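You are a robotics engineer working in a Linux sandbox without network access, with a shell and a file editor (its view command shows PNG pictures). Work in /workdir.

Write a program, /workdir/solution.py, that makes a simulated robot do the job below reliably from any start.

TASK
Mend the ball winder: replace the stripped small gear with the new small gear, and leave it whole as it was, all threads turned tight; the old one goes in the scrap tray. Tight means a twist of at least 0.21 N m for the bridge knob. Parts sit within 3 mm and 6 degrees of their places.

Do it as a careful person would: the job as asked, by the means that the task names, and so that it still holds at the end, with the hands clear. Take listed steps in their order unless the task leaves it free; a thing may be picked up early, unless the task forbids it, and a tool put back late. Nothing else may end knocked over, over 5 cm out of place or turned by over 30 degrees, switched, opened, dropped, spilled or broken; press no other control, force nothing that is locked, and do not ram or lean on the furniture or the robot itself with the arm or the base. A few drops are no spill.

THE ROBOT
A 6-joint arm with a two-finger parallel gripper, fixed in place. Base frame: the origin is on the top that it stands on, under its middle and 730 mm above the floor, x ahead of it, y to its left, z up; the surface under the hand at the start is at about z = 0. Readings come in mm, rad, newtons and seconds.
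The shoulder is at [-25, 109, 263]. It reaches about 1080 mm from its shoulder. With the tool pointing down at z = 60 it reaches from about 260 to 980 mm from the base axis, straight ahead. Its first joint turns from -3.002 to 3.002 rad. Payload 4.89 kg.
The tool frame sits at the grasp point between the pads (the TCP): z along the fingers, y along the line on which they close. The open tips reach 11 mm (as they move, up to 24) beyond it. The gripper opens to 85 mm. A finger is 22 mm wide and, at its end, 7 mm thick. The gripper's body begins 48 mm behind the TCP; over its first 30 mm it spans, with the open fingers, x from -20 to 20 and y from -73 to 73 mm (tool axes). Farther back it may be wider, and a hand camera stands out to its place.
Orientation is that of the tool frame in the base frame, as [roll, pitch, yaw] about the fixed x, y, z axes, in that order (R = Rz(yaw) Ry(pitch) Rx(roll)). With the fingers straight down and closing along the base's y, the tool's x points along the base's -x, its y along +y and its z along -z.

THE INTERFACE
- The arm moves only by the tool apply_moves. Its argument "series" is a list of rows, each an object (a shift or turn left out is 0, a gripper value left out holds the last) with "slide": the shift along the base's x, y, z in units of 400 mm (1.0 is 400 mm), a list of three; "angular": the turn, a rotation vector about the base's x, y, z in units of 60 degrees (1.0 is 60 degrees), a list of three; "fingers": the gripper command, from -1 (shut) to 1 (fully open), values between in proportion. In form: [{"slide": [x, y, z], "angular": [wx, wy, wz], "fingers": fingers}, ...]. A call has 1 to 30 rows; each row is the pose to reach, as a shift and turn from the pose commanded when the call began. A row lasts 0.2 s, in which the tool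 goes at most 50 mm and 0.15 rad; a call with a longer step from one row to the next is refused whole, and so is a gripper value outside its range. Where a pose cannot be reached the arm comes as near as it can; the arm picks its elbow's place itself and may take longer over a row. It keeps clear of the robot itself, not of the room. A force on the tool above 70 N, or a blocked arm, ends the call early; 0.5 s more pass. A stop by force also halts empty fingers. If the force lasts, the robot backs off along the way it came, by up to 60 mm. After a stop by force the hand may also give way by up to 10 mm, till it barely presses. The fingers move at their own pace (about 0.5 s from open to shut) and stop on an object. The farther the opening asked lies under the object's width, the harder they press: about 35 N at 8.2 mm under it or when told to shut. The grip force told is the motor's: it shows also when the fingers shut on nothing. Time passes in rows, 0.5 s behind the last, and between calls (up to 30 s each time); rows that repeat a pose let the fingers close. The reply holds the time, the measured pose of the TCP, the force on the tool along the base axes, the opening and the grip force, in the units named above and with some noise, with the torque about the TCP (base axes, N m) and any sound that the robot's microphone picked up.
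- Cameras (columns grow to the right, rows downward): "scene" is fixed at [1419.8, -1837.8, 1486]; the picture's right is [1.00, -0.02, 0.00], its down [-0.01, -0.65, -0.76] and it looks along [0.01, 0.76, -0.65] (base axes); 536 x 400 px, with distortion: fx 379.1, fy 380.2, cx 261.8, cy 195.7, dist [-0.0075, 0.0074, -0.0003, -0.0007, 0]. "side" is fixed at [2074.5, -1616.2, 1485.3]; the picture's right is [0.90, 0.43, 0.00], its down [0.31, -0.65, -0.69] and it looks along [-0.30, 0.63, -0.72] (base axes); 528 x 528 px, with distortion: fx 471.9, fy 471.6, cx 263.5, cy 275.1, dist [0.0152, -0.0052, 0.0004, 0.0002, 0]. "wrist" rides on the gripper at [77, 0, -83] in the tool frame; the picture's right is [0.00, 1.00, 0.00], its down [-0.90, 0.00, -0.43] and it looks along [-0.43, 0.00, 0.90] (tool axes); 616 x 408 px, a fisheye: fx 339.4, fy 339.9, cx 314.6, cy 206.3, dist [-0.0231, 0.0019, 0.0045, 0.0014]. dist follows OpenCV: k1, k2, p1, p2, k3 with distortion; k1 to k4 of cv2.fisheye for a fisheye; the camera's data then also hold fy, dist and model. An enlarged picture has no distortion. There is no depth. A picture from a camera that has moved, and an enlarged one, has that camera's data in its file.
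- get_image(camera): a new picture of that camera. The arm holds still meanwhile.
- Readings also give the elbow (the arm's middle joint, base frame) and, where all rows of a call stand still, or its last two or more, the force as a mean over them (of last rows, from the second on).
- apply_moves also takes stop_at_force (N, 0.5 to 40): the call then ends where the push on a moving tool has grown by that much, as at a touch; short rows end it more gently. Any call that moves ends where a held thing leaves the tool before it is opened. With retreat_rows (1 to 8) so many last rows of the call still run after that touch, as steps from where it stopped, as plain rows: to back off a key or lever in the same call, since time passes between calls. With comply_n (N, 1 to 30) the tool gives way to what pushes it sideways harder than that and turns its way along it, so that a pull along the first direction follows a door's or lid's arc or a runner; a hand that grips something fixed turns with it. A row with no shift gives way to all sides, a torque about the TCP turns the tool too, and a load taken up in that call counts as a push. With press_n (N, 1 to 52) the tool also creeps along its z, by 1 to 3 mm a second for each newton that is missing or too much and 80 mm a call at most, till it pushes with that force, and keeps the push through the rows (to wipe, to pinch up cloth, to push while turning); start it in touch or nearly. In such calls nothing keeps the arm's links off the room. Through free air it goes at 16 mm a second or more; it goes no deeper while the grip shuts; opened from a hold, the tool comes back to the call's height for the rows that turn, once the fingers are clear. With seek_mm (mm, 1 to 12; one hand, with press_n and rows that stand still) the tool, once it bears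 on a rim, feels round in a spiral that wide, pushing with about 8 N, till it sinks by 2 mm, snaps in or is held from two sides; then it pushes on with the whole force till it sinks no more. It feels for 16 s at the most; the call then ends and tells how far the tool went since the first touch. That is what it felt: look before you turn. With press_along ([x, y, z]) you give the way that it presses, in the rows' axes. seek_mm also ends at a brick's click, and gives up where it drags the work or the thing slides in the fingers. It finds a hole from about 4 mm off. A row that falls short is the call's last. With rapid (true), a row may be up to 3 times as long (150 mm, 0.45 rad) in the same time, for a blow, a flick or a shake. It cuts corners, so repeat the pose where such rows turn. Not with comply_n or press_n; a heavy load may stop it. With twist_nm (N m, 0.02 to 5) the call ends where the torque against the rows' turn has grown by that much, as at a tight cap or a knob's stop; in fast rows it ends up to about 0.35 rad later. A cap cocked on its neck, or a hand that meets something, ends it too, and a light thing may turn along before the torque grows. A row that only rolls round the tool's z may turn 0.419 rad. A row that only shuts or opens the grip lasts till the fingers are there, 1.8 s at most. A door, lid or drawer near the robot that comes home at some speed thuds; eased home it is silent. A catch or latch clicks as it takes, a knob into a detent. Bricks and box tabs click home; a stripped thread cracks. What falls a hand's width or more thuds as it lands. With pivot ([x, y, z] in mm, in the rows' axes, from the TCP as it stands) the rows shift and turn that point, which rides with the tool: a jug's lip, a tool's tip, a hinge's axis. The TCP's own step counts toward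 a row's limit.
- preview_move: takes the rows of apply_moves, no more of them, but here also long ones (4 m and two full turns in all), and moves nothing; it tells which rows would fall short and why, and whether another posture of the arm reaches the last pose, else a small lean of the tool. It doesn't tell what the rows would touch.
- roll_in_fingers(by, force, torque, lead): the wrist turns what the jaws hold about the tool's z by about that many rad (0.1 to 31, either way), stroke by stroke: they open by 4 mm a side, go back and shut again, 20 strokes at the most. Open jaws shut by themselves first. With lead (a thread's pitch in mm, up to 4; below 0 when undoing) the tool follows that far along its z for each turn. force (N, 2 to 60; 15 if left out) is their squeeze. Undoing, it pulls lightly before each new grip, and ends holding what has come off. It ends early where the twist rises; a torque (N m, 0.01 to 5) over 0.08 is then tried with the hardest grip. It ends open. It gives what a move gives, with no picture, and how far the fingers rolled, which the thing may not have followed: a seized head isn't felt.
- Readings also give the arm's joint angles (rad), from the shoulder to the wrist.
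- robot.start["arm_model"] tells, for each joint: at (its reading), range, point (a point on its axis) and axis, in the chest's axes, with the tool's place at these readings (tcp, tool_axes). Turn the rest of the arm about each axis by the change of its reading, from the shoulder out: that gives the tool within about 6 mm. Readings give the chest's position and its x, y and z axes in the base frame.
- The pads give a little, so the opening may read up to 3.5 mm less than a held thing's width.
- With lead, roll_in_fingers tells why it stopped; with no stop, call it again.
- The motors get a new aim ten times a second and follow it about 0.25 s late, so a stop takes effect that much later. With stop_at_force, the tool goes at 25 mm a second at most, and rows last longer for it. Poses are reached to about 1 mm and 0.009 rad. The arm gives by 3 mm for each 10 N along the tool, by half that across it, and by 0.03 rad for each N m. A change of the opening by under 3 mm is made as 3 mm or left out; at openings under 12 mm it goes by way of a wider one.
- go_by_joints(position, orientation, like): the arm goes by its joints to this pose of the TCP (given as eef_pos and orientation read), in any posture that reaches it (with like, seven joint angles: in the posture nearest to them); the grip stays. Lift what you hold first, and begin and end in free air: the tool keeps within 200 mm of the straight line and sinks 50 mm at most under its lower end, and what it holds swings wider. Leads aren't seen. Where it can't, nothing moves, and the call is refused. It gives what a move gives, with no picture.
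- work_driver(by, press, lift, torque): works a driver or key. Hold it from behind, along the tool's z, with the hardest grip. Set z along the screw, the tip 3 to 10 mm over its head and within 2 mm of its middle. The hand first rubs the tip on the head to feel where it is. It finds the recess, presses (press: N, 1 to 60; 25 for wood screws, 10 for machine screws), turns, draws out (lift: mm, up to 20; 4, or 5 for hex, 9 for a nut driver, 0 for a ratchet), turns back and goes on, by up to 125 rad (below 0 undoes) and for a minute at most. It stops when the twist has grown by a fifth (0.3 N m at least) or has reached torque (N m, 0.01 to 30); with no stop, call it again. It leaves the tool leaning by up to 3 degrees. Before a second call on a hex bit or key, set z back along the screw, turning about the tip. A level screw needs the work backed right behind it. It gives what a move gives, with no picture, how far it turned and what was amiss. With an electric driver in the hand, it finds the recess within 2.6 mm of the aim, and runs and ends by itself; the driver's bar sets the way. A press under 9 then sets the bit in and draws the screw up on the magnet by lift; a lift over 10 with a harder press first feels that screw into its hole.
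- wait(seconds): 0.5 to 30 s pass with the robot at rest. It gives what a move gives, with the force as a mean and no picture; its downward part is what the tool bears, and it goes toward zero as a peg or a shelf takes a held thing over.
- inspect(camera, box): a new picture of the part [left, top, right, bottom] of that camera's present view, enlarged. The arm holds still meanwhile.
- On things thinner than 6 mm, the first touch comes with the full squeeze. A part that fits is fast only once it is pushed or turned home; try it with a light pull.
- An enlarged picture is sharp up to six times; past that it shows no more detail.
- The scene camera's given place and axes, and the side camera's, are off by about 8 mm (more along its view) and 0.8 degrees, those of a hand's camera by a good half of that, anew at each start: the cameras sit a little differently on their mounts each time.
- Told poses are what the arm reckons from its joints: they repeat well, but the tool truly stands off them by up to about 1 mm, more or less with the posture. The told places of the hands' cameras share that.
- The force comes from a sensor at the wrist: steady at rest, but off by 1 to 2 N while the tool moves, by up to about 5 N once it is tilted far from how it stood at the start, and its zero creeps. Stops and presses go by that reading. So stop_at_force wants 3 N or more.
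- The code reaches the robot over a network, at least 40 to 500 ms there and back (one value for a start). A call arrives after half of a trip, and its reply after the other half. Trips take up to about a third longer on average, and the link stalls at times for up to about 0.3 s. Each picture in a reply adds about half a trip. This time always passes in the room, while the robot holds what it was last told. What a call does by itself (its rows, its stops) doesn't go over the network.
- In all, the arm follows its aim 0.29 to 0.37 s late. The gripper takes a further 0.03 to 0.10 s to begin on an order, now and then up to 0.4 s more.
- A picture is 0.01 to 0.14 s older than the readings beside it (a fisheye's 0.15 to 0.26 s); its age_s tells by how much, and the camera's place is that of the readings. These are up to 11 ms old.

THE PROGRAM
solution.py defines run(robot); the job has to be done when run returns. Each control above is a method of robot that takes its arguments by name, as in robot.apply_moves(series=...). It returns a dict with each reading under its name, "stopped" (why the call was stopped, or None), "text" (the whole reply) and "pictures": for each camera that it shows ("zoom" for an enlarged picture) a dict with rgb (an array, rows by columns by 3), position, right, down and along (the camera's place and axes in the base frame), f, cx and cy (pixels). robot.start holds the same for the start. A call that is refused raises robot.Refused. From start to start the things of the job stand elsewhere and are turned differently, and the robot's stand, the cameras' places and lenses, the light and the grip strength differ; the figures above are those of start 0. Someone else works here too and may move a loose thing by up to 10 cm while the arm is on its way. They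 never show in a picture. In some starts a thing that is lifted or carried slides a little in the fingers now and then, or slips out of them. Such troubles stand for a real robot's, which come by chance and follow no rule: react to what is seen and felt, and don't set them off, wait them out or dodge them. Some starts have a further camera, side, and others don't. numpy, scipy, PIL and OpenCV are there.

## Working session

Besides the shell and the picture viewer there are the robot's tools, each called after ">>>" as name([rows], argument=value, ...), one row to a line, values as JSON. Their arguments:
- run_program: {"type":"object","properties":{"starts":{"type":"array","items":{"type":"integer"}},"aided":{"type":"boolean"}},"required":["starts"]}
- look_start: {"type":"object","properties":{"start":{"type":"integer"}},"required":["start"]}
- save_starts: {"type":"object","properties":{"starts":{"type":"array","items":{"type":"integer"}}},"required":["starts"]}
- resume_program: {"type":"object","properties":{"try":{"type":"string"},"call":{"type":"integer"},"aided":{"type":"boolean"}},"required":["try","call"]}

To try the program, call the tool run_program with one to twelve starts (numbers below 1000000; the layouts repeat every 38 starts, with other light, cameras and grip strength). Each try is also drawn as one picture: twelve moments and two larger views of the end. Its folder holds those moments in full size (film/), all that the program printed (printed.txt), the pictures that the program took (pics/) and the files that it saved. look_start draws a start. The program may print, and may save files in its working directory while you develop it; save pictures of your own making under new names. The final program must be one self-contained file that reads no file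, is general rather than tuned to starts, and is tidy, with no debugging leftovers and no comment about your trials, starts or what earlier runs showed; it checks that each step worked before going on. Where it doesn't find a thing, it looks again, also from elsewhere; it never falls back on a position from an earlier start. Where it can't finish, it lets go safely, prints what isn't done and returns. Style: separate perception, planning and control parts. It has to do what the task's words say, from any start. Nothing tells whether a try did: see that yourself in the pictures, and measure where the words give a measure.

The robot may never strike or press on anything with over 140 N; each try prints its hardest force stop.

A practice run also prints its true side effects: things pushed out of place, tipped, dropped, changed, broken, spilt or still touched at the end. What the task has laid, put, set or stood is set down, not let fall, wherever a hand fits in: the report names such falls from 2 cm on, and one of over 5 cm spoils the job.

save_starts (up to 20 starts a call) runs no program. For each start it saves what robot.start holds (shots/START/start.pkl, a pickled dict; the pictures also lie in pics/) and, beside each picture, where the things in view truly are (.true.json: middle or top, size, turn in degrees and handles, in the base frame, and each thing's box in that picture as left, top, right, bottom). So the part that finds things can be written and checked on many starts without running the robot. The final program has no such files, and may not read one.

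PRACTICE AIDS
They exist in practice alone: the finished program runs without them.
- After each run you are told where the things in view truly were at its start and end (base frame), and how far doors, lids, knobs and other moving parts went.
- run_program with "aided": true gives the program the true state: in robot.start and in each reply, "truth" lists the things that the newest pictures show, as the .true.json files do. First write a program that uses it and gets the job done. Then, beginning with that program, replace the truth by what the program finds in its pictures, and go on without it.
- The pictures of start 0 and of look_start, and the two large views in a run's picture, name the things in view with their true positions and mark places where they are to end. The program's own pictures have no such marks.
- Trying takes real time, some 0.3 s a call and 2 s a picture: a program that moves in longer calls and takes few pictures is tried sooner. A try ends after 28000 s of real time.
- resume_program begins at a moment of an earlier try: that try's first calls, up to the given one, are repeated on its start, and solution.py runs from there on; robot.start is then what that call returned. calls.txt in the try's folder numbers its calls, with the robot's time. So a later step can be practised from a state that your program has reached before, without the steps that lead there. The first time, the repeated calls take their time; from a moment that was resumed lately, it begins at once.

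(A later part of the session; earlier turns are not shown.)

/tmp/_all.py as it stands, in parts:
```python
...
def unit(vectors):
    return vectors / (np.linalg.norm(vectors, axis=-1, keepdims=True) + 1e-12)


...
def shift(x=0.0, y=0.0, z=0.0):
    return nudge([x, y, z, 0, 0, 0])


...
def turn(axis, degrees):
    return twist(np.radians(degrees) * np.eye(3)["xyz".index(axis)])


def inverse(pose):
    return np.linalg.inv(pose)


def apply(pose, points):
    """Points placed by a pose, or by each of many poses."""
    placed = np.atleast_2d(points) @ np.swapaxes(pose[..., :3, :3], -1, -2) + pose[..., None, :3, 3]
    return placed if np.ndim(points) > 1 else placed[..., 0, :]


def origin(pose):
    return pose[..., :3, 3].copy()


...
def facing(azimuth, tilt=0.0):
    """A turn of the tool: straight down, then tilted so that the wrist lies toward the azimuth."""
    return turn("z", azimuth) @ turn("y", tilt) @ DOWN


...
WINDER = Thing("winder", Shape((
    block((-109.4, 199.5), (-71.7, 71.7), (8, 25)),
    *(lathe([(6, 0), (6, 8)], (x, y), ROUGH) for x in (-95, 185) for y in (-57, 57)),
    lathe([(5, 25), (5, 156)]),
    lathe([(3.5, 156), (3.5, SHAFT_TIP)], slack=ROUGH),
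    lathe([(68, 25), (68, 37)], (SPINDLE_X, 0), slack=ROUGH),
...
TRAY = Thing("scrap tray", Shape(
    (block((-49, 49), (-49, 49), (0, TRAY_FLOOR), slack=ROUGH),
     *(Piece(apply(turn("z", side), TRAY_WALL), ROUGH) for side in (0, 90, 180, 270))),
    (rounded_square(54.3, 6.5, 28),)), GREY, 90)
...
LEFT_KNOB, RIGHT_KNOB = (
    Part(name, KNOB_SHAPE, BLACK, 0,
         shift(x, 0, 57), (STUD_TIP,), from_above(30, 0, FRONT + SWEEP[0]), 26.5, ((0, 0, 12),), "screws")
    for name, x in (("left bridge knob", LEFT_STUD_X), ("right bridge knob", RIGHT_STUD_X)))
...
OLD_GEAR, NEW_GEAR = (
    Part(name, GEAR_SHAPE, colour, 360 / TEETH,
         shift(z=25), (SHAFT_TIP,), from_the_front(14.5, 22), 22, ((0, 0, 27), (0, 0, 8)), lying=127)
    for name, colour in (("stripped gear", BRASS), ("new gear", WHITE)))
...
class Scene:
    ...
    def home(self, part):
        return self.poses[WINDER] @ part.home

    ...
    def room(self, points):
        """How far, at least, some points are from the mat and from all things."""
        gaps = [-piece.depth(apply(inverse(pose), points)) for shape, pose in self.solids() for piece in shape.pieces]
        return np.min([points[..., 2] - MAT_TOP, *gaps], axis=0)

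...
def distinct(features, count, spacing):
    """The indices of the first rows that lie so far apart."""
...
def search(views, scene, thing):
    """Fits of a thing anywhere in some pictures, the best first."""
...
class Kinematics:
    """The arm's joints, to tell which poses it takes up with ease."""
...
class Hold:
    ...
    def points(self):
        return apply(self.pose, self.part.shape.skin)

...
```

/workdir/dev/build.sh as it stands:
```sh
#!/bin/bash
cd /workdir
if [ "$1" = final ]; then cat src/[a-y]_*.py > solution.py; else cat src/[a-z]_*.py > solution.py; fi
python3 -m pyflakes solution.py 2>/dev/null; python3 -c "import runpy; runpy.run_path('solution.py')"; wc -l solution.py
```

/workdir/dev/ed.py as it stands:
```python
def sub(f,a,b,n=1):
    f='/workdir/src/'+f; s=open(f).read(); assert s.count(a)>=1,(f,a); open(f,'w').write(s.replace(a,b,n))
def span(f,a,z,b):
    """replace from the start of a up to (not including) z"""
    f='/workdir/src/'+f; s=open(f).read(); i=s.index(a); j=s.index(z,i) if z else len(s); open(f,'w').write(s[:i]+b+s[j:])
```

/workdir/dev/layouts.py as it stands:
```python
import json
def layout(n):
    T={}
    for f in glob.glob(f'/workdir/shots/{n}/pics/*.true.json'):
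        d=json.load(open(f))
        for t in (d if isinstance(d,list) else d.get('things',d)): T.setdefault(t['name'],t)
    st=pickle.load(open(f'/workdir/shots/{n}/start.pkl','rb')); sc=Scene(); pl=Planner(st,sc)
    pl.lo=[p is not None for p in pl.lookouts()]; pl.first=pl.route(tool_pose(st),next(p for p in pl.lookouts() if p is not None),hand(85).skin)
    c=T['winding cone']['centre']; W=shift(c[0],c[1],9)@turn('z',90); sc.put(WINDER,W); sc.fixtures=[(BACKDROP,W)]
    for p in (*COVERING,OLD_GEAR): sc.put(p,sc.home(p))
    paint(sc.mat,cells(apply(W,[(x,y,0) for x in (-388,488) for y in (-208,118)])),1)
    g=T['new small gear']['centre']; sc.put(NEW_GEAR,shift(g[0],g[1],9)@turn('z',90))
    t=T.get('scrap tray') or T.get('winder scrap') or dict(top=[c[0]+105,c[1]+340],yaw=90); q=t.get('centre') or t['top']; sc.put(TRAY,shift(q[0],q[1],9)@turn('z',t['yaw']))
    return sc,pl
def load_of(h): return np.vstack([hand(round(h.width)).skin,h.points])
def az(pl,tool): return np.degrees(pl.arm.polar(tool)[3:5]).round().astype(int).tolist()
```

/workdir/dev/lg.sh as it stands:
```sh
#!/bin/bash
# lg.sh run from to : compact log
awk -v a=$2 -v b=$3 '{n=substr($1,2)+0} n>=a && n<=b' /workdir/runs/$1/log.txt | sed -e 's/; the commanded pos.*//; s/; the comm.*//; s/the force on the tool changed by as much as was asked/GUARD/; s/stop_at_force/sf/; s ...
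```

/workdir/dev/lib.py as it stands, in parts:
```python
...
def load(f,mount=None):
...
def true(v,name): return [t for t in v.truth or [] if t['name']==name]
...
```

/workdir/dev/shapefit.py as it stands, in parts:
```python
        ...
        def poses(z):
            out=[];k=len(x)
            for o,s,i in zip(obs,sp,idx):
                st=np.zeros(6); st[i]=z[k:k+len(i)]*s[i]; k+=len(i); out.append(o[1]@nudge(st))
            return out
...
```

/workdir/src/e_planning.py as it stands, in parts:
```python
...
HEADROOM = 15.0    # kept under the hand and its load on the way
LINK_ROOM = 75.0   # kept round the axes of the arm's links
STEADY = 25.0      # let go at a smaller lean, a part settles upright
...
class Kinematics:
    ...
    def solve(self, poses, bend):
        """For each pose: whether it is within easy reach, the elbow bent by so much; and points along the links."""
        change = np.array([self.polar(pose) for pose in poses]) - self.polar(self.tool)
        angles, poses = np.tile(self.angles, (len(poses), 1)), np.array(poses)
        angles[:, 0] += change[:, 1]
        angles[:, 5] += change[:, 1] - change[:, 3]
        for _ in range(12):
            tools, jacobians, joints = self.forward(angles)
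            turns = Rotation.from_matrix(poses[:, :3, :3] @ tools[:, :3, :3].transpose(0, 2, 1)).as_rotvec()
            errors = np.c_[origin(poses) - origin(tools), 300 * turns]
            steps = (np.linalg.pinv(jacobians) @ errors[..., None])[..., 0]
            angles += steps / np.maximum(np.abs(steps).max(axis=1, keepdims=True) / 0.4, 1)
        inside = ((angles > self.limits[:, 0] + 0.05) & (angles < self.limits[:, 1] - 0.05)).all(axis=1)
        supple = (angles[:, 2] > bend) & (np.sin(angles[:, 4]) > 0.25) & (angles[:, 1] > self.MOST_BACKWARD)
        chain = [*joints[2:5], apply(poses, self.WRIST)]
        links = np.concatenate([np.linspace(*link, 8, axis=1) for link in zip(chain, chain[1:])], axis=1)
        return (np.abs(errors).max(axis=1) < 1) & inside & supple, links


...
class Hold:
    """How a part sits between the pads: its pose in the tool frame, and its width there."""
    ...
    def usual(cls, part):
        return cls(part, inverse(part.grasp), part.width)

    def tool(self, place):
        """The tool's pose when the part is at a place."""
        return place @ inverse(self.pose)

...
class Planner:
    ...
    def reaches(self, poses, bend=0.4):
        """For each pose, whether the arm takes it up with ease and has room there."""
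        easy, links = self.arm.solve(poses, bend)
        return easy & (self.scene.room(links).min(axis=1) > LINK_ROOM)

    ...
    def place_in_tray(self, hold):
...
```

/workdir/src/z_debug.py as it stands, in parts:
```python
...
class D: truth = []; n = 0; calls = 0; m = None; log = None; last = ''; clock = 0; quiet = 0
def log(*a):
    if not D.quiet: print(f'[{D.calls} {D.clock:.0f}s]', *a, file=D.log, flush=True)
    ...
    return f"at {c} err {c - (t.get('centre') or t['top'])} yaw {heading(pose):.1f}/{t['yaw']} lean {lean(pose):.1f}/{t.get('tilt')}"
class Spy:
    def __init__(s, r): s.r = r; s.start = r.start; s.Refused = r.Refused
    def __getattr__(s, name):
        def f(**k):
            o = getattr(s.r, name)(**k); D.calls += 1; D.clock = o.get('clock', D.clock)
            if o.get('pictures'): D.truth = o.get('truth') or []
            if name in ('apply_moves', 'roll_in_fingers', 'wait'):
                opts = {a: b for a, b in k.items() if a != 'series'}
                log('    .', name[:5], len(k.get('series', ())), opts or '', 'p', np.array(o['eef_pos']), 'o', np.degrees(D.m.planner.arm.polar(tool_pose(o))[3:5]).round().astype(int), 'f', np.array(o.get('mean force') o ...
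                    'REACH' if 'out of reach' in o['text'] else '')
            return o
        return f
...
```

```bash
cd /workdir && python3 - <<'EOF'
exec(open('/workdir/dev/ed.py').read())
sub('z_debug.py','''            o = getattr(s.r, name)(**k); D.calls += 1;''','''            o = inject(s.r, name, k) or getattr(s.r, name)(**k); D.calls += 1;''')
sub('z_debug.py','class Spy:','''import os, re
START = int((re.findall(r'start(\\d+)', os.getcwd()) or [0])[-1]); IR = np.random.default_rng(START)
D.carries = 0; D.drops = set(IR.choice(19, 3, replace=False).tolist()) if 5000 <= START < 6000 else set()
def inject(r, name, k):
    if not (name == 'apply_moves' and D.m.hold and len(k) == 1 and len(k['series']) > 7 and any(f.name == 'fly' for f in traceback.extract_stack())): return
    D.carries += 1
    if D.carries - 1 not in D.drops: return
    rows = [dict(x) for x in k['series']]; n = int(IR.integers(2, max(len(rows) - 4, 3)))
    rows = rows[:n + 3]; rows[n]['fingers'] = min(2 * (D.m.hold.width + 12) / 85 - 1, 1)
    r.apply_moves(series=rows); o = dict(r.apply_moves(series=[{}, {}, {'fingers': -1}, {}, {}]))
    o['stopped'] = 'stopped: the held thing left the tool'; log('INJECTED DROP', D.m.hold.part.name, n, len(k['series']))
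    return o
class Spy:''')
EOF
dev/build.sh; cat > dev/sum.sh <<'EOF'
#!/bin/bash
# sum.sh RUNPREFIX : troubles of each start
cd /workdir; rm -rf runs/$1*/pics
for r in runs/$1*; do echo "== $r $(tail -1 $r/log.txt)"; grep -E 'TROUBLE|INJECTED|PINCH' $r/log.txt | sed 's/  */ /g; s/; the commanded.*<-/ <-/' | cut -c1-${2:-150} | head -${3:-30}; done
EOF
chmod +x dev/sum.sh
```

```text
1888 solution.py
```

>>> run_program(starts=[5001,5002,5003,5004,5005,5006], aided=true)

```text
start 5001: the program ran to its end; ended at 258 s after 108 calls; force stops 0; side effects: none; picture: runs/028_start5001/film.png
truly, at the start (base frame, mm): wooden gear middle [265.0, 525.0, 58.0], turned 90.0 degrees; new small gear middle [431.0, 384.0, 27.0], turned 71.0 degrees; gear bridge middle [265.0, 486.0, 61.0], turned 90.0 degrees; platter middle [265.0, 430.0, 75.0], turned 90.0 degrees; winding cone middle [265.0, 430.0, 122.0], turned 90.0 degrees; bridge knob middle [265.0, 362.0, 75.0], turned 90.0 degrees; bridge knob middle [265.0, 610.0, 75.0], turned 90.0 degrees; winder crank middle [288.0, 525.0, 95.0], turned 90.0 degrees; end cap middle [265.0, 430.0, 174.0], turned 90.0 degrees; stripped small gear middle [265.0, 430.0, 52.0], turned 90.0 degrees; winder scrap top [370.0, 770.0, 13.0], turned 90.0 degrees; ball winder base middle [265.0, 475.0, 93.0], turned 90.0 degrees; ball winder kit board middle [310.0, 480.0, 5.0], turned 90.0 degrees; ball winder leaflet middle [7.0, 480.0, 213.0], turned 90.0 degrees
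truly, at the end (base frame, mm): wooden gear middle [265.0, 525.0, 58.0], turned 90.0 degrees; new small gear middle [431.0, 384.0, 27.0], turned 71.0 degrees; gear bridge middle [265.0, 486.0, 61.0], turned 90.0 degrees; platter middle [234.0, 400.0, 61.0], turned -101.0 degrees; winding cone middle [405.0, 548.0, 51.0], turned 90.0 degrees; bridge knob middle [265.0, 362.0, 75.0], turned 90.0 degrees; bridge knob middle [265.0, 610.0, 75.0], turned 90.0 degrees; winder crank middle [288.0, 525.0, 95.0], turned 90.0 degrees; end cap middle [393.0, 476.0, 17.0], turned 90.0 degrees; stripped small gear middle [265.0, 430.0, 52.0], turned 90.0 degrees; winder scrap top [370.0, 770.0, 13.0], turned 90.0 degrees; ball winder base middle [265.0, 475.0, 93.0], turned 90.0 degrees; ball winder kit board middle [310.0, 480.0, 5.0], turned 90.0 degrees; ball winder leaflet middle [7.0, 480.0, 213.0], turned 90.0 degrees; scrap tray middle [370.0, 770.0, 23.0], turned 90.0 degrees
platter: it slipped from the fingers
platter: the hand has no room to take it
platter: the hand has no room to take it
platter: the hand has no room to take it
platter: the hand has no room to take it
platter: the hand has no room to take it
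platter: the hand has no room to take it
platter: the hand has no room to take it
platter: the hand has no room to take it
platter: the hand has no room to take it
Stopped, because the platter could not be moved. Not done: take off the platter, take off the crank, take off the right bridge knob, take off the left bridge knob, take off the gear bridge, scrap the stripped gear, put on the new gear, put on the gear bridge, put on the left bridge knob, put on the right bridge knob, put on the crank, put on the platter, put on the winding cone, put on the end cap.

start 5002: the program ran to its end; ended at 1516 s after 728 calls; force stops 0; side effects: none; picture: runs/028_start5002/film.png
truly, at the start (base frame, mm): wooden gear middle [265.0, 525.0, 58.0], turned 90.0 degrees; new small gear middle [421.0, 419.0, 27.0], turned -26.0 degrees; gear bridge middle [265.0, 486.0, 61.0], turned 90.0 degrees; platter middle [265.0, 430.0, 75.0], turned 90.0 degrees; winding cone middle [265.0, 430.0, 122.0], turned 90.0 degrees; bridge knob middle [265.0, 362.0, 75.0], turned 90.0 degrees; bridge knob middle [265.0, 610.0, 75.0], turned 90.0 degrees; winder crank middle [288.0, 525.0, 95.0], turned 90.0 degrees; end cap middle [265.0, 430.0, 174.0], turned 90.0 degrees; stripped small gear middle [265.0, 430.0, 52.0], turned 90.0 degrees; winder scrap top [370.0, 770.0, 13.0], turned 90.0 degrees; ball winder leaflet middle [7.0, 480.0, 213.0], turned 90.0 degrees; ball winder base middle [265.0, 475.0, 93.0], turned 90.0 degrees
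truly, at the end (base frame, mm): wooden gear middle [264.0, 524.0, 58.0], turned 90.0 degrees; new small gear middle [263.0, 429.0, 52.0], turned -9.0 degrees; gear bridge middle [263.0, 484.0, 61.0], turned 89.0 degrees; platter middle [262.0, 429.0, 75.0], turned 90.0 degrees; winding cone middle [262.0, 428.0, 122.0], turned 89.0 degrees; bridge knob middle [262.0, 361.0, 75.0], turned 126.0 degrees; bridge knob middle [265.0, 609.0, 75.0], turned -83.0 degrees; winder crank middle [287.0, 523.0, 95.0], turned 88.0 degrees; end cap middle [263.0, 429.0, 174.0], turned 88.0 degrees; stripped small gear middle [370.0, 771.0, 31.0], turned 50.0 degrees; winder scrap top [371.0, 770.0, 13.0], turned 90.0 degrees; ball winder base middle [263.0, 474.0, 93.0], turned 89.0 degrees; ball winder kit board middle [311.0, 480.0, 5.0], turned 90.0 degrees; ball winder leaflet middle [7.0, 480.0, 213.0], turned 90.0 degrees; scrap tray middle [371.0, 770.0, 23.0], turned 90.0 degrees
new gear: it slipped from the fingers
new gear: it has to be set down and taken anew
right bridge knob: it slipped from the fingers
right bridge knob: it has to be set down and taken anew
end cap: it slipped from the fingers
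The winder is mended.

start 5003: the program ran to its end; ended at 1501 s after 703 calls; force stops 0; side effects: none; picture: runs/028_start5003/film.png
truly, at the start (base frame, mm): wooden gear middle [265.0, 475.0, 58.0], turned 90.0 degrees; new small gear middle [415.0, 317.0, 27.0], turned -45.0 degrees; gear bridge middle [265.0, 436.0, 61.0], turned 90.0 degrees; platter middle [265.0, 380.0, 75.0], turned 90.0 degrees; winding cone middle [265.0, 380.0, 122.0], turned 90.0 degrees; bridge knob middle [265.0, 312.0, 75.0], turned 90.0 degrees; bridge knob middle [265.0, 560.0, 75.0], turned 90.0 degrees; winder crank middle [288.0, 475.0, 95.0], turned 90.0 degrees; end cap middle [265.0, 380.0, 174.0], turned 90.0 degrees; stripped small gear middle [265.0, 380.0, 52.0], turned 90.0 degrees; winder scrap top [370.0, 720.0, 13.0], turned 90.0 degrees
truly, at the end (base frame, mm): wooden gear middle [264.0, 474.0, 58.0], turned 89.0 degrees; new small gear middle [263.0, 379.0, 52.0], turned -41.0 degrees; gear bridge middle [263.0, 435.0, 61.0], turned 89.0 degrees; platter middle [263.0, 379.0, 75.0], turned 89.0 degrees; winding cone middle [263.0, 379.0, 122.0], turned 90.0 degrees; bridge knob middle [262.0, 311.0, 75.0], turned -39.0 degrees; bridge knob middle [265.0, 559.0, 75.0], turned 5.0 degrees; winder crank middle [287.0, 474.0, 95.0], turned 89.0 degrees; end cap middle [263.0, 379.0, 174.0], turned 89.0 degrees; stripped small gear middle [371.0, 720.0, 31.0], turned 74.0 degrees; winder scrap top [371.0, 720.0, 13.0], turned 90.0 degrees; ball winder base middle [263.0, 424.0, 93.0], turned 89.0 degrees; ball winder kit board middle [311.0, 430.0, 5.0], turned 90.0 degrees; ball winder leaflet middle [4.0, 432.0, 213.0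], turned 89.0 degrees; scrap tray middle [371.0, 720.0, 23.0], turned 90.0 degrees
right bridge knob: it slipped from the fingers
right bridge knob: it slipped from the fingers
left bridge knob: it slipped from the fingers
left bridge knob: it does not stand upright yet
The winder is mended.

start 5004: the program ran to its end; ended at 1364 s after 793 calls; force stops 0; side effects: none; picture: runs/028_start5004/film.png
truly, at the start (base frame, mm): wooden gear middle [265.0, 525.0, 58.0], turned 90.0 degrees; new small gear middle [329.0, 145.0, 27.0], turned 71.0 degrees; gear bridge middle [265.0, 486.0, 61.0], turned 90.0 degrees; platter middle [265.0, 430.0, 75.0], turned 90.0 degrees; winding cone middle [265.0, 430.0, 122.0], turned 90.0 degrees; bridge knob middle [265.0, 362.0, 75.0], turned 90.0 degrees; bridge knob middle [265.0, 610.0, 75.0], turned 90.0 degrees; winder crank middle [288.0, 525.0, 95.0], turned 90.0 degrees; end cap middle [265.0, 430.0, 174.0], turned 90.0 degrees; stripped small gear middle [265.0, 430.0, 52.0], turned 90.0 degrees; winder scrap top [370.0, 770.0, 13.0], turned 90.0 degrees; ball winder leaflet middle [7.0, 480.0, 213.0], turned 90.0 degrees; ball winder base middle [265.0, 475.0, 93.0], turned 90.0 degrees; ball winder kit board middle [310.0, 480.0, 5.0], turned 90.0 degrees; scrap tray middle [370.0, 770.0, 23.0], turned 90.0 degrees
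truly, at the end (base frame, mm): wooden gear middle [265.0, 525.0, 58.0], turned 90.0 degrees; new small gear middle [329.0, 145.0, 27.0], turned 71.0 degrees; gear bridge middle [265.0, 486.0, 61.0], turned 90.0 degrees; platter middle [265.0, 430.0, 75.0], turned 90.0 degrees; winding cone middle [265.0, 430.0, 122.0], turned 90.0 degrees; bridge knob middle [265.0, 362.0, 75.0], turned 90.0 degrees; bridge knob middle [265.0, 610.0, 75.0], turned 90.0 degrees; winder crank middle [288.0, 525.0, 95.0], turned 90.0 degrees; end cap middle [263.0, 486.0, 74.0], turned 90.0 degrees; stripped small gear middle [265.0, 430.0, 52.0], turned 90.0 degrees; winder scrap top [370.0, 770.0, 13.0], turned 90.0 degrees; ball winder base middle [265.0, 475.0, 93.0], turned 90.0 degrees; ball winder kit board middle [310.0, 480.0, 5.0], turned 90.0 degrees; ball winder leaflet middle [7.0, 480.0, 213.0], turned 90.0 degrees; scrap tray middle [370.0, 770.0, 23.0], turned 90.0 degrees
end cap: it slipped from the fingers
end cap: the hand does not get round it
end cap: the hand does not get round it
end cap: the hand does not get round it
end cap: the hand does not get round it
end cap: the hand does not get round it
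end cap: the hand does not get round it
end cap: the hand does not get round it
end cap: the hand does not get round it
end cap: the hand does not get round it
Stopped, because the end cap could not be moved. Not done: take off the end cap, take off the winding cone, take off the platter, take off the crank, take off the right bridge knob, take off the left bridge knob, take off the gear bridge, scrap the stripped gear, put on the new gear, put on the gear bridge, put on the left bridge knob, put on the right bridge knob, put on the crank, put on the platter, put on the winding cone, put on the end cap.

start 5005: the program ran to its end; ended at 472 s after 206 calls; force stops 0; side effects: none; picture: runs/028_start5005/film.png
truly, at the start (base frame, mm): wooden gear middle [265.0, 525.0, 58.0], turned 90.0 degrees; new small gear middle [425.0, 350.0, 27.0], turned -168.0 degrees; gear bridge middle [265.0, 486.0, 61.0], turned 90.0 degrees; platter middle [265.0, 430.0, 75.0], turned 90.0 degrees; winding cone middle [265.0, 430.0, 122.0], turned 90.0 degrees; bridge knob middle [265.0, 362.0, 75.0], turned 90.0 degrees; bridge knob middle [265.0, 610.0, 75.0], turned 90.0 degrees; winder crank middle [288.0, 525.0, 95.0], turned 90.0 degrees; end cap middle [265.0, 430.0, 174.0], turned 90.0 degrees; stripped small gear middle [265.0, 430.0, 52.0], turned 90.0 degrees; winder scrap top [370.0, 770.0, 13.0], turned 90.0 degrees; ball winder leaflet middle [11.0, 479.0, 213.0], turned 90.0 degrees
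truly, at the end (base frame, mm): wooden gear middle [265.0, 525.0, 58.0], turned 90.0 degrees; new small gear middle [425.0, 350.0, 27.0], turned -168.0 degrees; gear bridge middle [265.0, 486.0, 61.0], turned 90.0 degrees; platter middle [320.0, 247.0, 14.0], turned 88.0 degrees; winding cone middle [248.0, 763.0, 51.0], turned 89.0 degrees; bridge knob middle [265.0, 362.0, 75.0], turned 90.0 degrees; bridge knob middle [265.0, 610.0, 75.0], turned 90.0 degrees; winder crank middle [358.0, 796.0, 32.0], turned 153.0 degrees; end cap middle [211.0, 691.0, 17.0], turned 90.0 degrees; stripped small gear middle [265.0, 430.0, 52.0], turned 90.0 degrees; winder scrap top [371.0, 773.0, 13.0], turned 89.0 degrees; ball winder base middle [265.0, 475.0, 93.0], turned 90.0 degrees; ball winder kit board middle [310.0, 480.0, 5.0], turned 90.0 degrees; ball winder leaflet middle [26.0, 516.0, 213.0], turned 86.0 degrees; scrap tray middle [371.0, 773.0, 23.0], turned 89.0 degrees
crank: stopped in row 16: the arm was blocked (upper arm on something outside); the commanded pose is now the measured one
crank: it did not come to stand where expected
crank: it slipped from the fingers
crank: it slipped from the fingers
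crank: the hand has no room to take it
crank: the hand has no room to take it
crank: the hand has no room to take it
crank: the hand has no room to take it
crank: the hand has no room to take it
crank: the hand has no room to take it
Stopped, because the crank could not be moved. Not done: take off the crank, take off the right bridge knob, take off the left bridge knob, take off the gear bridge, scrap the stripped gear, put on the new gear, put on the gear bridge, put on the left bridge knob, put on the right bridge knob, put on the crank, put on the platter, put on the winding cone, put on the end cap.

start 5006: the program ran to its end; ended at 1397 s after 681 calls; force stops 0; side effects: none; picture: runs/028_start5006/film.png
truly, at the start (base frame, mm): wooden gear middle [265.0, 525.0, 58.0], turned 90.0 degrees; new small gear middle [331.0, 258.0, 27.0], turned 116.0 degrees; gear bridge middle [265.0, 486.0, 61.0], turned 90.0 degrees; platter middle [265.0, 430.0, 75.0], turned 90.0 degrees; winding cone middle [265.0, 430.0, 122.0], turned 90.0 degrees; bridge knob middle [265.0, 362.0, 75.0], turned 90.0 degrees; bridge knob middle [265.0, 610.0, 75.0], turned 90.0 degrees; winder crank middle [288.0, 525.0, 95.0], turned 90.0 degrees; end cap middle [265.0, 430.0, 174.0], turned 90.0 degrees; stripped small gear middle [265.0, 430.0, 52.0], turned 90.0 degrees; winder scrap top [370.0, 770.0, 13.0], turned 90.0 degrees; ball winder leaflet middle [7.0, 480.0, 213.0], turned 90.0 degrees; ball winder base middle [265.0, 475.0, 93.0], turned 90.0 degrees; ball winder kit board middle [310.0, 480.0, 5.0], turned 90.0 degrees; scrap tray middle [370.0, 770.0, 23.0], turned 90.0 degrees
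truly, at the end (base frame, mm): wooden gear middle [264.0, 525.0, 58.0], turned 89.0 degrees; new small gear middle [263.0, 430.0, 52.0], turned 155.0 degrees; gear bridge middle [263.0, 486.0, 61.0], turned 89.0 degrees; platter middle [263.0, 430.0, 75.0], turned 154.0 degrees; winding cone middle [263.0, 430.0, 122.0], turned 90.0 degrees; bridge knob middle [263.0, 362.0, 75.0], turned 180.0 degrees; bridge knob middle [264.0, 610.0, 75.0], turned -93.0 degrees; winder crank middle [287.0, 525.0, 95.0], turned 90.0 degrees; end cap middle [263.0, 430.0, 174.0], turned 90.0 degrees; stripped small gear middle [370.0, 770.0, 31.0], turned 50.0 degrees; winder scrap top [370.0, 770.0, 13.0], turned 90.0 degrees; ball winder base middle [264.0, 475.0, 93.0], turned 90.0 degrees; ball winder kit board middle [310.0, 480.0, 5.0], turned 90.0 degrees; ball winder leaflet middle [7.0, 480.0, 213.0], turned 90.0 degrees; scrap tray middle [370.0, 770.0, 23.0], turned 90.0 degrees
right bridge knob: it slipped from the fingers
new gear: it slipped from the fingers
platter: it slipped from the fingers
The winder is mended.
```

```bash
cd /workdir && rm -rf runs/028*/pics; dev/lg.sh 028_start5005 100 150 200 | grep -v SEARCH | head -70
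```

```text
[100 224s] 15 {'sf': 6.0} p [265.3 525.8 96.2] o [0 0] f [-0.2 0.3 -0.2] tz 0.02 w 36.0 0.1 
[102 224s] sight v_0102 crank 0.83 moved [-0.4 0.2 -0.1] at [287.2 525.8 95.6] err [-0.8 0.8 0.6] yaw 89.9/90.0 lean 0.9/0
[103 229s] 3 {'sf': 6.0} p [265.3 526. 97.5] o [0 0] f [-0.1 0.5 0.1] tz 0.03 w 36.0 0.1 
[104 231s] 3 p [265.3 525.9 97.4] o [0 0] f [-0.2 0.3 0.1] tz 0.04 w 22.0 39.5 
[105 234s] 12 {'sf': 24} p [265.2 525.8 111.8] o [0 0] f [-0.3 0.1 -0.7] tz 0.0 w 22.0 40.2 pop 
[106 236s] 5 {'sf': 12} p [265.1 525.4 121.2] o [0 0] f [ 0.1 0.2 -0.5] tz 0.01 w 22.0 40.0 
[108 236s] inhand v_0108 crank 0.80 slid [ 0.1 0.7 0.1 -0.1 -0.5 -0. ] at [286.7 525.9 119.4] err [-1.3 0.9 1.4] yaw 89.9/90.0 lean 1.2/0
[108 236s] PARK crank
[108 236s] spot crank [201.5 860. 9. ] lean 0 hand [0.2 1. ]
[109 244s] 16 p [208.2 854.5 76.9] o [0 1] f [-0.1 2.4 -0.6] tz 0.01 w 22.0 40.2 stopped in row 16: the arm was blocked (upper arm on something outside)
[109 244s] TROUBLE stopped in row 16: the arm was blocked (upper arm on something outside)
[109 244s] RECOVER crank
[109 244s] PARK crank
[109 244s] spot crank [201.5 860. 9. ] lean 0 hand [0.2 1. ]
[110 248s] 4 p [203.3 860.3 58.9] o [0 1] f [-0.1 0.5 -0.3] tz 0.01 w 22.0 40.1 
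[111 250s] 4 {'sf': 6.0} p [202.5 859.9 55.5] o [0 1] f [-0.1 0.3 0.1] tz 0.02 w 22.0 39.6 
[113 250s] inhand v_0113 crank 0.82 slid [ 0.2 -0.4 0.6 -0. 0.1 -0.1] at [223.9 860.1 52.6] err [-1.1 1.1 1.6] yaw 90.3/90.0 lean 0.2/1
[114 253s] 5 {'sf': 6.0} p [201.2 858. 35.8] o [0 1] f [ 0. -0.1 3. ] tz 0.0 w 22.0 40.0 stopped in row 5: GUARD
[114 253s] TROUBLE it did not come to stand where expected <- run/run/move/recover/park/set_down
[114 253s] RECOVER crank
[115 255s] 6 {'sf': 12} p [201.4 858.2 51.7] o [0 1] f [ 0.1 0.3 -0.5] tz 0.0 w 22.0 39.8 
[117 255s] inhand v_0117 crank 0.78 slid [-0.7 0.3 -0.4 -0.1 -0.1 0. ] at [223.5 858.7 49.3] err [-0.5 0.7 0.3] yaw 90.3/90.0 lean 0.4/0
[117 255s] PARK crank
[117 255s] spot crank [381.5 188.1 9. ] lean 0 hand [0.1 1. ]
[117 255s] INJECTED DROP crank 8 30
[118 263s] 30 p [355.7 660.9 124.2] o [0 1] f [-0.4 0.3 0. ] tz 0.0 w 0.0 32.4 stopped: the held thing left the tool 
[118 263s] TROUBLE it slipped from the fingers <- recover/park/travel/fly/follow/run/call
[118 263s] RECOVER crank
[119 265s] 3 p [355.7 660.9 124.2] o [0 1] f [-0.4 0.3 0. ] tz 0.0 w 36.0 0.0 
[120 268s] 8 p [356.7 660.9 184.3] o [0 1] f [ 0. 0.3 -0.3] tz -0.01 w 36.0 0.1 
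[120 268s] FIND crank 
[121 270s] 6 p [476.4 661.9 205.8] o [ 0 25] f [1. 1.6 0.2] tz 0.12 w 84.8 0.0 
[122 270s] EXAMINE crank at [343.7 728.3 48.8] err [-0.3 0.3 -0.2] yaw 88.4/89.0 lean 33.0/33
[123 276s] 13 p [351. 750.3 186. ] o [70 0] f [0.1 0.5 0.1] tz 0.01 w 84.8 0.0 
[126 282s] 21 p [352.6 706.6 187.2] o [-70 0] f [-0.2 0.4 0. ] tz 0.01 w 84.8 0.0 
[129 286s] 12 p [366.9 729.1 186.2] o [0 0] f [-0.2 -0. 0.2] tz 0.01 w 84.8 0.0 
[132 290s] 11 p [458.1 675.1 108.6] o [-25 55] f [ 2.5 1.6 -0.5] tz 0.28 w 84.8 0.0 
[134 290s] TAKE crank 
[134 290s] grasp crank [321.6 729.3 61.9] [-1.9 20. ] w 21.862390368731 rest lean 2 PINCH
[135 304s] 9 p [342.1 729.2 118.9] o [-2 20] f [ 1.4 1.3 -0.7] tz 0.08 w 36.5 0.0 
[136 304s] sight v_0136 crank 0.75 moved [-0.3 -0.1 0.1] at [343.9 728.7 49.2] err [-0.1 0.7 0.2] yaw 88.7/89.0 lean 33.0/33
[137 307s] 3 p [342.5 728. 118.1] o [-2 20] f [ 1.3 1.5 -0.4] tz 0.06 w 36.5 0.0 
[138 311s] 15 {'sf': 6.0} p [320.5 728.7 62.2] o [-2 20] f [ 1.3 1.3 -0.5] tz 0.04 w 36.5 0.1 
[140 311s] sight v_0140 crank 0.71 moved [-0. 0.3 0.1] at [343.8 728.9 49.6] err [-0.2 0.9 0.6] yaw 88.7/89.0 lean 32.6/33
[141 315s] 3 {'sf': 6.0} p [321.6 729.2 62. ] o [-2 20] f [ 1. 1.3 -0.5] tz 0.07 w 36.5 0.0 
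[142 316s] 3 p [321.4 730.1 62. ] o [-2 20] f [1.4 1.3 0. ] tz 0.04 w 22.0 39.9 
[143 319s] 10 {'sf': 12} p [321.1 729.6 98.5] o [-2 20] f [ 1.1 1.4 -0.9] tz 0.06 w 22.0 39.6 
[145 319s] inhand v_0145 crank 0.74 slid [-0.2 0.2 0.3 -0.1 -1.4 -0.6] at [343.3 729.8 86.4] err [-0.7 0.8 1.4] yaw 89.3/89.0 lean 31.2/33
[145 319s] PARK crank
[145 319s] spot crank [261.3 871.8 11.6] lean 0 hand [ -0.8 -11. ]
[145 319s] INJECTED DROP crank 3 10
[146 326s] 10 p [277. 836.7 94.1] o [-1 -3] f [-0.5 -0.4 0.5] tz 0.0 w 0.0 32.1 stopped: the held thing left the tool 
[146 326s] TROUBLE it slipped from the fingers <- move/park/travel/fly/follow/run/call
[146 326s] RECOVER crank
[147 328s] 3 p [277. 836.7 94. ] o [-1 -3] f [-0.5 -0.4 0.6] tz 0.01 w 36.0 0.1 
[148 330s] 8 p [273.6 836.7 153.6] o [-1 -3] f [-0.6 -0.5 0.2] tz -0.01 w 36.0 0.1 
[148 330s] FIND crank 
[149 334s] 9 p [377.9 774.4 206.2] o [-40 25] f [1.1 0.6 0. ] tz 0.09 w 84.8 0.0 
[150 334s] EXAMINE crank at [240.3 579.8 47.2] err [-117.7 -216.2 15.2] yaw 143.7/153.0 lean 65.9/92
```

```bash
cd /workdir && cat > /tmp/t3.py <<'EOF'
exec(open('/workdir/dev/lib.py').read())
for n in (0,1,2,5005%38):
    st=pickle.load(open(f'/workdir/shots/{n}/start.pkl','rb'))
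    print(n,st['eef_pos'],st['elbow'],st['joint angles'],st['chest position'])
    K=Kinematics(st)
    a=K.angles[0]; R=turn('z',-np.degrees(a))
    if n==0: print(st['arm_model'])
    print(apply(R,K.points-K.points[0]*[1,1,0]).round(), apply(R,np.array(st['elbow'])-K.points[0]*[1,1,0]).round(),K.points[0])
EOF
python3 /tmp/t3.py; ls runs/028_start5005 runs/028_start5005/film | grep -v '^v_'
```

```text
0 [400.5, 434.4, 351.2] [97.8, 38.9, 685.0] [0.661, 0.127, 0.0, 1.679, 1.806, 1.571, 0.665] [0.1, 0.1, 263.1]
{'at': [0.66148, 0.12776, 0.0, 1.67831, 1.80659, 1.57149, 0.66514], 'range': [[-2.96706, 2.96706], [-1.65806, 1.95477], [0.0, 0.0], [0.03491, 2.86234], [-1.15192, 4.76475], [-2.96706, 2.96706], [-3.05433, 3.05433]], 'point': [[60.0, 0.0, 0.0], [-24.8, 108.9, 0.0], [-24.8, 108.9, 0.0], [98.4, 38.8, 421.6], [399.2, 272.9, 330.2], [321.2, 373.2, 330.2], [400.2, 434.6, 230.3]], 'axis': [[0.0, 0.0, 1.0], [-0.6143, 0.7891, 0.0], [0.0, 0.0, 0.0], [-0.6143, 0.7891, 0.0], [0.6143, -0.7891, 0.0], [-0.7891, -0.6143, -0.0005], [0.0009, -0.0003, -1.0]], 'slides': [False, False, False, False, False, False, False], 'tcp': [400.3, 434.5, 88.2], 'tool_axes': [[-1.0, 0.0036, -0.0009], [0.0036, 1.0, -0.0003], [0.0009, -0.0003, -1.0]]}
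[[  0.   0. 263.]
 [ -0. 138. 263.]
 [ 54.   7. 685.]
 [435.   7. 593.]
 [435. 134. 593.]
 [535. 134. 493.]] [ 54.   7. 685.] [ 60.1   0.1 263.1]
1 [-11.2, 519.3, 344.0] [56.1, 29.0, 687.0] [1.449, 0.066, 0.0, 1.766, 1.831, 1.571, 1.449] [-0.0, -0.0, 262.9]
[[  0.   0. 263.]
 [  0. 138. 263.]
 [ 28.   7. 687.]
 [407.   7. 586.]
 [407. 134. 586.]
 [507. 134. 486.]] [ 28.   7. 687.] [ 60.    0.  262.9]
2 [-144.2, 359.8, 368.9] [71.1, -94.1, 677.1] [1.758, -0.225, 0.0, 1.967, 1.742, 1.571, 1.758] [-0.1, 0.1, 262.7]
[[  0.   0. 263.]
 [ -0. 138. 263.]
 [-95.   7. 677.]
 [292.   7. 610.]
 [292. 134. 610.]
 [392. 134. 510.]] [-95.   6. 677.] [ 59.9   0.1 262.7]
27 [333.4, 451.4, 378.4] [72.0, 22.0, 686.9] [0.77, 0.058, 0.0, 1.686, 1.742, 1.571, 0.77] [-0.0, 0.1, 263.0]
[[  0.   0. 263.]
 [  0. 138. 263.]
 [ 24.   7. 687.]
 [410.   7. 621.]
 [410. 134. 621.]
 [510. 134. 521.]] [ 24.   7. 687.] [ 60.    0.1 263. ]
runs/028_start5005:
calls.txt
film
film.png
log.txt
printed.txt
solution.py

runs/028_start5005/film:
00_0s.png
01_26s.png
02_52s.png
03_79s.png
04_122s.png
05_149s.png
06_190s.png
07_229s.png
08_276s.png
09_324s.png
10_408s.png
11_472s.png
```

```bash
cd /workdir && python3 - <<'EOF'
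exec(open('/workdir/dev/ed.py').read())
f='e_planning.py'
sub(f,'''        chain = [*joints[2:5], apply(poses, self.WRIST)]
''','''        hinge = unit(jacobians[:, 3:, 1])
        outer_elbow = joints[2] + hinge * ((joints[1] - joints[2]) * hinge).sum(axis=1, keepdims=True)
        chain = [(joints[1] + outer_elbow) / 2, outer_elbow, *joints[2:5], apply(poses, self.WRIST)]
''')
EOF
cat > /tmp/t4.py <<'EOF'
exec(open('/workdir/dev/lib.py').read()); exec(open('/workdir/dev/layouts.py').read())
import re
def rooms(sc,pl,poses):
    e,l=pl.arm.solve(poses,0.1); return sc.room(l).reshape(len(poses),-1,8).min(axis=2),l
sc,pl=layout(0)
r,l=rooms(sc,pl,[shift(208,854,z)@facing(0,1) for z in (120,77,36)]); print(r); print(l[1,:9])
# all commanded poses of finished runs
for run in ['027_start0','027_start3','028_start5002','028_start5003','028_start5006','028_start5004']:
    P=[]
    for ln in open(f'/workdir/runs/{run}/log.txt'):
        m=re.search(r' p \[(.*?)\] o \[(.*?)\]',ln)
        if m: P.append(shift(*map(float,m[1].split()))@facing(*map(float,m[2].split())))
    v=load(sorted(glob.glob(f'/workdir/runs/{run}/v_*.pk'))[30]); sc.fixtures=v.scene.fixtures; sc.poses={}
    r,l=rooms(sc,pl,P); k=np.argsort(r[:,0]); print(run,r.min(axis=0),[(origin(P[i]).round().tolist(),az(pl,P[i]),round(r[i,0])) for i in k[distinct(origin(np.array(P))[k],5,50)]])
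EOF
python3 /tmp/t4.py
```

```text
[[ 25.94 110.27 171.16 134.71 134.71]
 [ 27.23  94.26 173.74 134.71 134.71]
 [ 28.56  92.54 164.08  99.58  99.49]]
[[ -7.77 227.02 353.18]
 [  1.18 253.02 366.05]
 [ 10.13 279.03 378.92]
 [ 19.08 305.03 391.78]
 [ 28.03 331.03 404.65]
 [ 36.98 357.03 417.52]
 [ 45.92 383.04 430.39]
 [ 54.87 409.04 443.26]
 [ 54.87 409.04 443.26]]
027_start0 [ 30.12 110.27 165.77  97.93  97.92] [([203.0, 800.0, 49.0], [0, 0], 30), ([274.0, 861.0, 39.0], [25, 0], 42), ([273.0, 860.0, 101.0], [40, 0], 47), ([249.0, 704.0, 84.0], [0, 0], 63), ([370.0, 772.0, 260.0], [70, 0], 66)]
027_start3 [ 27.75  93.25 160.72  97.69  97.69] [([214.0, 860.0, 95.0], [0, 0], 28), ([214.0, 860.0, 36.0], [0, 0], 30), ([249.0, 765.0, 86.0], [0, 0], 44), ([249.0, 764.0, 144.0], [0, 0], 55), ([225.0, 693.0, 36.0], [0, 0], 56)]
028_start5002 [ 35.99 149.4  161.17  98.46  98.43] [([201.0, 765.0, 36.0], [0, 1], 36), ([203.0, 765.0, 96.0], [0, 1], 49), ([353.0, 686.0, 87.0], [-105, -30], 62), ([368.0, 772.0, 261.0], [70, 0], 62), ([261.0, 694.0, 84.0], [0, 0], 65)]
028_start5003 [ 50.68 128.26 114.17  86.06  86.06] [([288.0, 824.0, 92.0], [0, 0], 51), ([289.0, 824.0, 33.0], [0, 0], 53), ([328.0, 630.0, 34.0], [48, -10], 66), ([215.0, 645.0, 36.0], [0, 0], 69), ([369.0, 722.0, 260.0], [-70, 0], 70)]
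028_start5006 [ 30.4  111.01 164.63  98.32  98.31] [([202.0, 800.0, 50.0], [0, 0], 30), ([272.0, 860.0, 39.0], [25, 0], 43), ([272.0, 859.0, 100.0], [10, 0], 48), ([248.0, 705.0, 84.0], [0, 0], 63), ([368.0, 769.0, 260.0], [-70, 0], 67)]
028_start5004 [ 63.31 182.35 199.32 153.49 153.46] [([370.0, 772.0, 260.0], [0, 0], 63), ([350.0, 566.0, 206.0], [0, 25], 94), ([264.0, 488.0, 90.0], [77, 0], 107), ([252.0, 566.0, 164.0], [0, 0], 108), ([423.0, 681.0, 293.0], [0, 25], 109)]
```

View /workdir/runs/028_start5005/film/09_324s.png

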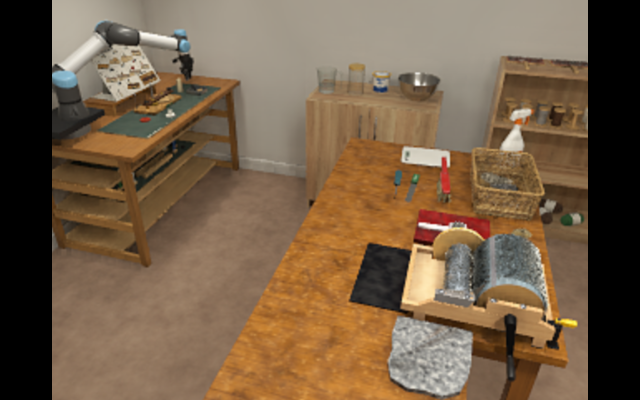

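```bash
cd /workdir && python3 - <<'EOF'
exec(open('/workdir/dev/ed.py').read())
f='e_planning.py'
sub(f,"LINK_ROOM = 75.0   # kept round the axes of the arm's links","LINK_ROOM = np.repeat([52, 75, 75, 75, 75], 8)   # kept round the axes of the arm's links, the upper arm first")
sub(f,"(self.scene.room(links).min(axis=1) > LINK_ROOM)","(self.scene.room(links) > LINK_ROOM).all(axis=1)")
EOF
cat dev/plantest.py; cat > /tmp/t5.py <<'EOF'
exec(open('/workdir/dev/lib.py').read()); exec(open('/workdir/dev/layouts.py').read())
def rooms(sc,pl,poses):
    e,l=pl.arm.solve(poses,0.1); return sc.room(l).reshape(len(poses),-1,8).min(axis=2)
seen=set()
for n in range(38):
    sc,pl=layout(n); key=(tuple(origin(sc.poses[WINDER]).round()),tuple(origin(sc.poses[TRAY]).round()))
    L=[json.load(open(f)) for f in glob.glob(f'/workdir/shots/{n}/pics/*.true.json')]
    lf=[t for d in L for t in (d if isinstance(d,list) else d.get('things',d)) if 'leaflet' in t['name']]
    h=Hold.usual(OLD_GEAR)
    try: t=h.tool(pl.place_in_tray(h)); s=rooms(sc,pl,[t,sc.home(RIGHT_KNOB)@RIGHT_KNOB.grasp])[:,0]
    except Trouble as e: s=e
    print(n,np.array(key[0][:2]),np.array(key[1][:2]),s,lf and (apply(inverse(sc.poses[WINDER]),lf[0]['centre']).round(),lf[0]['yaw'],lf[0]['size']))
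EOF
python3 /tmp/t5.py
```

```text
exec(open('/workdir/dev/lib.py').read()); exec(open('/workdir/dev/layouts.py').read())
ims=[]
for n in range(38):
    sc,pl=layout(n); t0=time.time(); out=[]
    W=sc.poses[WINDER]
    views=[[p for o in pl.OVERVIEWS for p in pl.overviews(o)],pl.sides(apply(W,(45,0,30)),330),pl.sides(TRAY.middle(sc.poses[TRAY]),310),pl.sides(NEW_GEAR.middle(sc.poses[NEW_GEAR]),240)]
    try:
        at=pl.first[-1]
        for v in sum(views,[]):
            if v is not None: at=pl.route(at,v,hand(85).skin)[-1]
        for p in COVERING:
            h=Hold.usual(p); a=h.tool(raised(sc.home(p),p.tips[0]+15-p.home[2,3]))
            pl.route(at,standoff(pl.grasp(p)[0]),hand(h.opening).skin)
            del sc.poses[p]
            spot=pl.parking(h); at=h.tool(raised(spot,18))
            pl.route(a,at,load_of(h)); pl.route(at,a,load_of(h))
            sc.put(p,levelled(spot)); at=standoff(h.tool(spot)); out.append(round(wrapped(heading(spot)-90)))
        h=Hold.usual(OLD_GEAR); a=h.tool(raised(sc.home(OLD_GEAR),157)); del sc.poses[OLD_GEAR]
        place=pl.place_in_tray(h); pl.route(a,standoff(h.tool(raised(place,40))),load_of(h)); sc.put(OLD_GEAR,place)
        out.append(az(pl,h.tool(place))); at=standoff(h.tool(place))
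        for p in (NEW_GEAR,*COVERING[::-1]):
            tool,h=pl.grasp(p); pl.route(at,standoff(tool),hand(h.opening).skin)
            if p is NEW_GEAR or not h.is_usual: out.append((p.name,az(pl,tool),bool(h.is_usual)))
            if p is NEW_GEAR: R=sc.relief()[530:1000,530:770].T
            del sc.poses[p]; at=h.tool(raised(sc.home(p),p.tips[0]+15-p.home[2,3])@turn('z',130*(p.joint=='screws'))); pl.route(raised(tool,15),at,load_of(h)); sc.put(p,sc.home(p))
    except Trouble as e: out.append((e,p.name))
    print(n,sum(pl.lo),[sum(p is None for p in v) for v in views],'%.1fs'%(time.time()-t0),out)
    ims.append(label(cv2.applyColorMap(np.uint8(np.clip(np.sqrt(R)*22,0,255)),cv2.COLORMAP_VIRIDIS)[:,:,::-1],str(n)))
save(ims[20:36],4)
0 [265. 430.] [370. 770.] [97.08 87.26] (array([ 50., 258., 204.]), 90.0, [420.0, 193.0, 265.0])
1 [265. 430.] [292. 706.] [81.59 87.08] (array([ 50., 258., 204.]), 90.0, [420.0, 193.0, 265.0])
2 [215. 480.] [320. 820.] [116.19 102.63] (array([ 50., 258., 204.]), 90.0, [420.0, 193.0, 265.0])
3 [265. 430.] [370. 770.] [97.02 87.15] (array([ 50., 262., 204.]), 90.0, [420.0, 193.0, 265.0])
4 [265. 430.] [370. 770.] [96.91 87.03] (array([ 50., 258., 204.]), 90.0, [420.0, 193.0, 265.0])
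5 [265. 480.] [370. 820.] [92.48 99.  ] (array([ 49., 260., 204.]), 89.0, [420.0, 193.0, 265.0])
6 [265. 480.] [370. 820.] [92.46 99.13] (array([ 51., 256., 204.]), 91.0, [420.0, 193.0, 265.0])
7 [265. 380.] [370. 720.] [104.93  96.45] []
8 [265. 430.] [370. 770.] [96.89 87.12] (array([ 50., 258., 204.]), 90.0, [420.0, 193.0, 265.0])
9 [265. 430.] [370. 770.] [96.85 87.13] (array([ 50., 258., 204.]), 90.0, [420.0, 193.0, 265.0])
10 [215. 480.] [320. 820.] [116.33 102.79] []
11 [265. 380.] [370. 720.] [105.12  96.53] (array([ 50., 258., 204.]), 90.0, [420.0, 193.0, 265.0])
12 [265. 430.] [244. 707.] [66.9  87.13] (array([ 50., 258., 204.]), 90.0, [420.0, 193.0, 265.0])
13 [265. 380.] [370. 720.] [105.11  96.67] (array([ 50., 258., 204.]), 90.0, [420.0, 193.0, 265.0])
14 [215. 480.] [320. 820.] [116.36 102.81] (array([ 50., 258., 204.]), 90.0, [420.0, 193.0, 265.0])
15 [265. 430.] [370. 770.] [97.1  87.19] (array([ 50., 258., 204.]), 90.0, [420.0, 193.0, 265.0])
16 [265. 430.] [370. 770.] [97.08 87.19] []
17 [265. 480.] [370. 820.] [92.42 98.91] (array([ 50., 258., 204.]), 90.0, [420.0, 193.0, 265.0])
18 [215. 480.] [320. 820.] [116.32 102.81] (array([ 50., 258., 204.]), 90.0, [420.0, 193.0, 265.0])
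19 [265. 430.] [370. 770.] [97.16 87.27] (array([ 50., 258., 204.]), 90.0, [420.0, 193.0, 265.0])
20 [265. 430.] [370. 770.] [97.12 87.06] (array([ 50., 258., 204.]), 90.0, [420.0, 193.0, 265.0])
21 [265. 430.] [370. 770.] [96.94 87.14] (array([ 50., 258., 204.]), 90.0, [420.0, 193.0, 265.0])
22 [265. 430.] [370. 770.] [97.   87.18] (array([ 50., 258., 204.]), 90.0, [420.0, 193.0, 265.0])
23 [265. 430.] [370. 770.] [96.93 87.03] (array([ 50., 258., 204.]), 90.0, [420.0, 193.0, 265.0])
24 [265. 430.] [370. 770.] [96.97 87.08] (array([ 50., 258., 204.]), 90.0, [420.0, 193.0, 265.0])
25 [265. 380.] [370. 720.] [105.01  96.49] (array([ 50., 258., 204.]), 90.0, [420.0, 193.0, 265.0])
26 [265. 430.] [370. 770.] [96.98 87.17] (array([ 50., 258., 204.]), 90.0, [420.0, 193.0, 265.0])
27 [265. 430.] [370. 770.] [97.05 87.22] (array([ 49., 254., 204.]), 90.0, [420.0, 193.0, 265.0])
28 [265. 430.] [370. 770.] [96.94 87.09] (array([ 50., 258., 204.]), 90.0, [420.0, 193.0, 265.0])
29 [265. 430.] [370. 770.] [96.82 87.08] []
30 [215. 480.] [320. 820.] [116.42 102.92] (array([ 50., 258., 204.]), 90.0, [420.0, 193.0, 265.0])
31 [265. 430.] [370. 770.] [96.94 87.2 ] (array([ 50., 258., 204.]), 90.0, [420.0, 193.0, 265.0])
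32 [265. 430.] [370. 770.] [97.08 87.18] (array([ 50., 258., 204.]), 90.0, [420.0, 193.0, 265.0])
33 [265. 430.] [370. 770.] [97.   87.22] (array([ 50., 258., 204.]), 90.0, [420.0, 193.0, 265.0])
34 [264. 430.] [369. 770.] [97.19 87.27] []
35 [265. 430.] [370. 770.] [97.02 87.15] []
36 [265. 430.] [370. 770.] [96.8  87.06] (array([ 50., 258., 204.]), 90.0, [420.0, 193.0, 265.0])
37 [265. 430.] [370. 770.] [96.97 87.16] (array([ 50., 258., 204.]), 90.0, [420.0, 193.0, 265.0])
```

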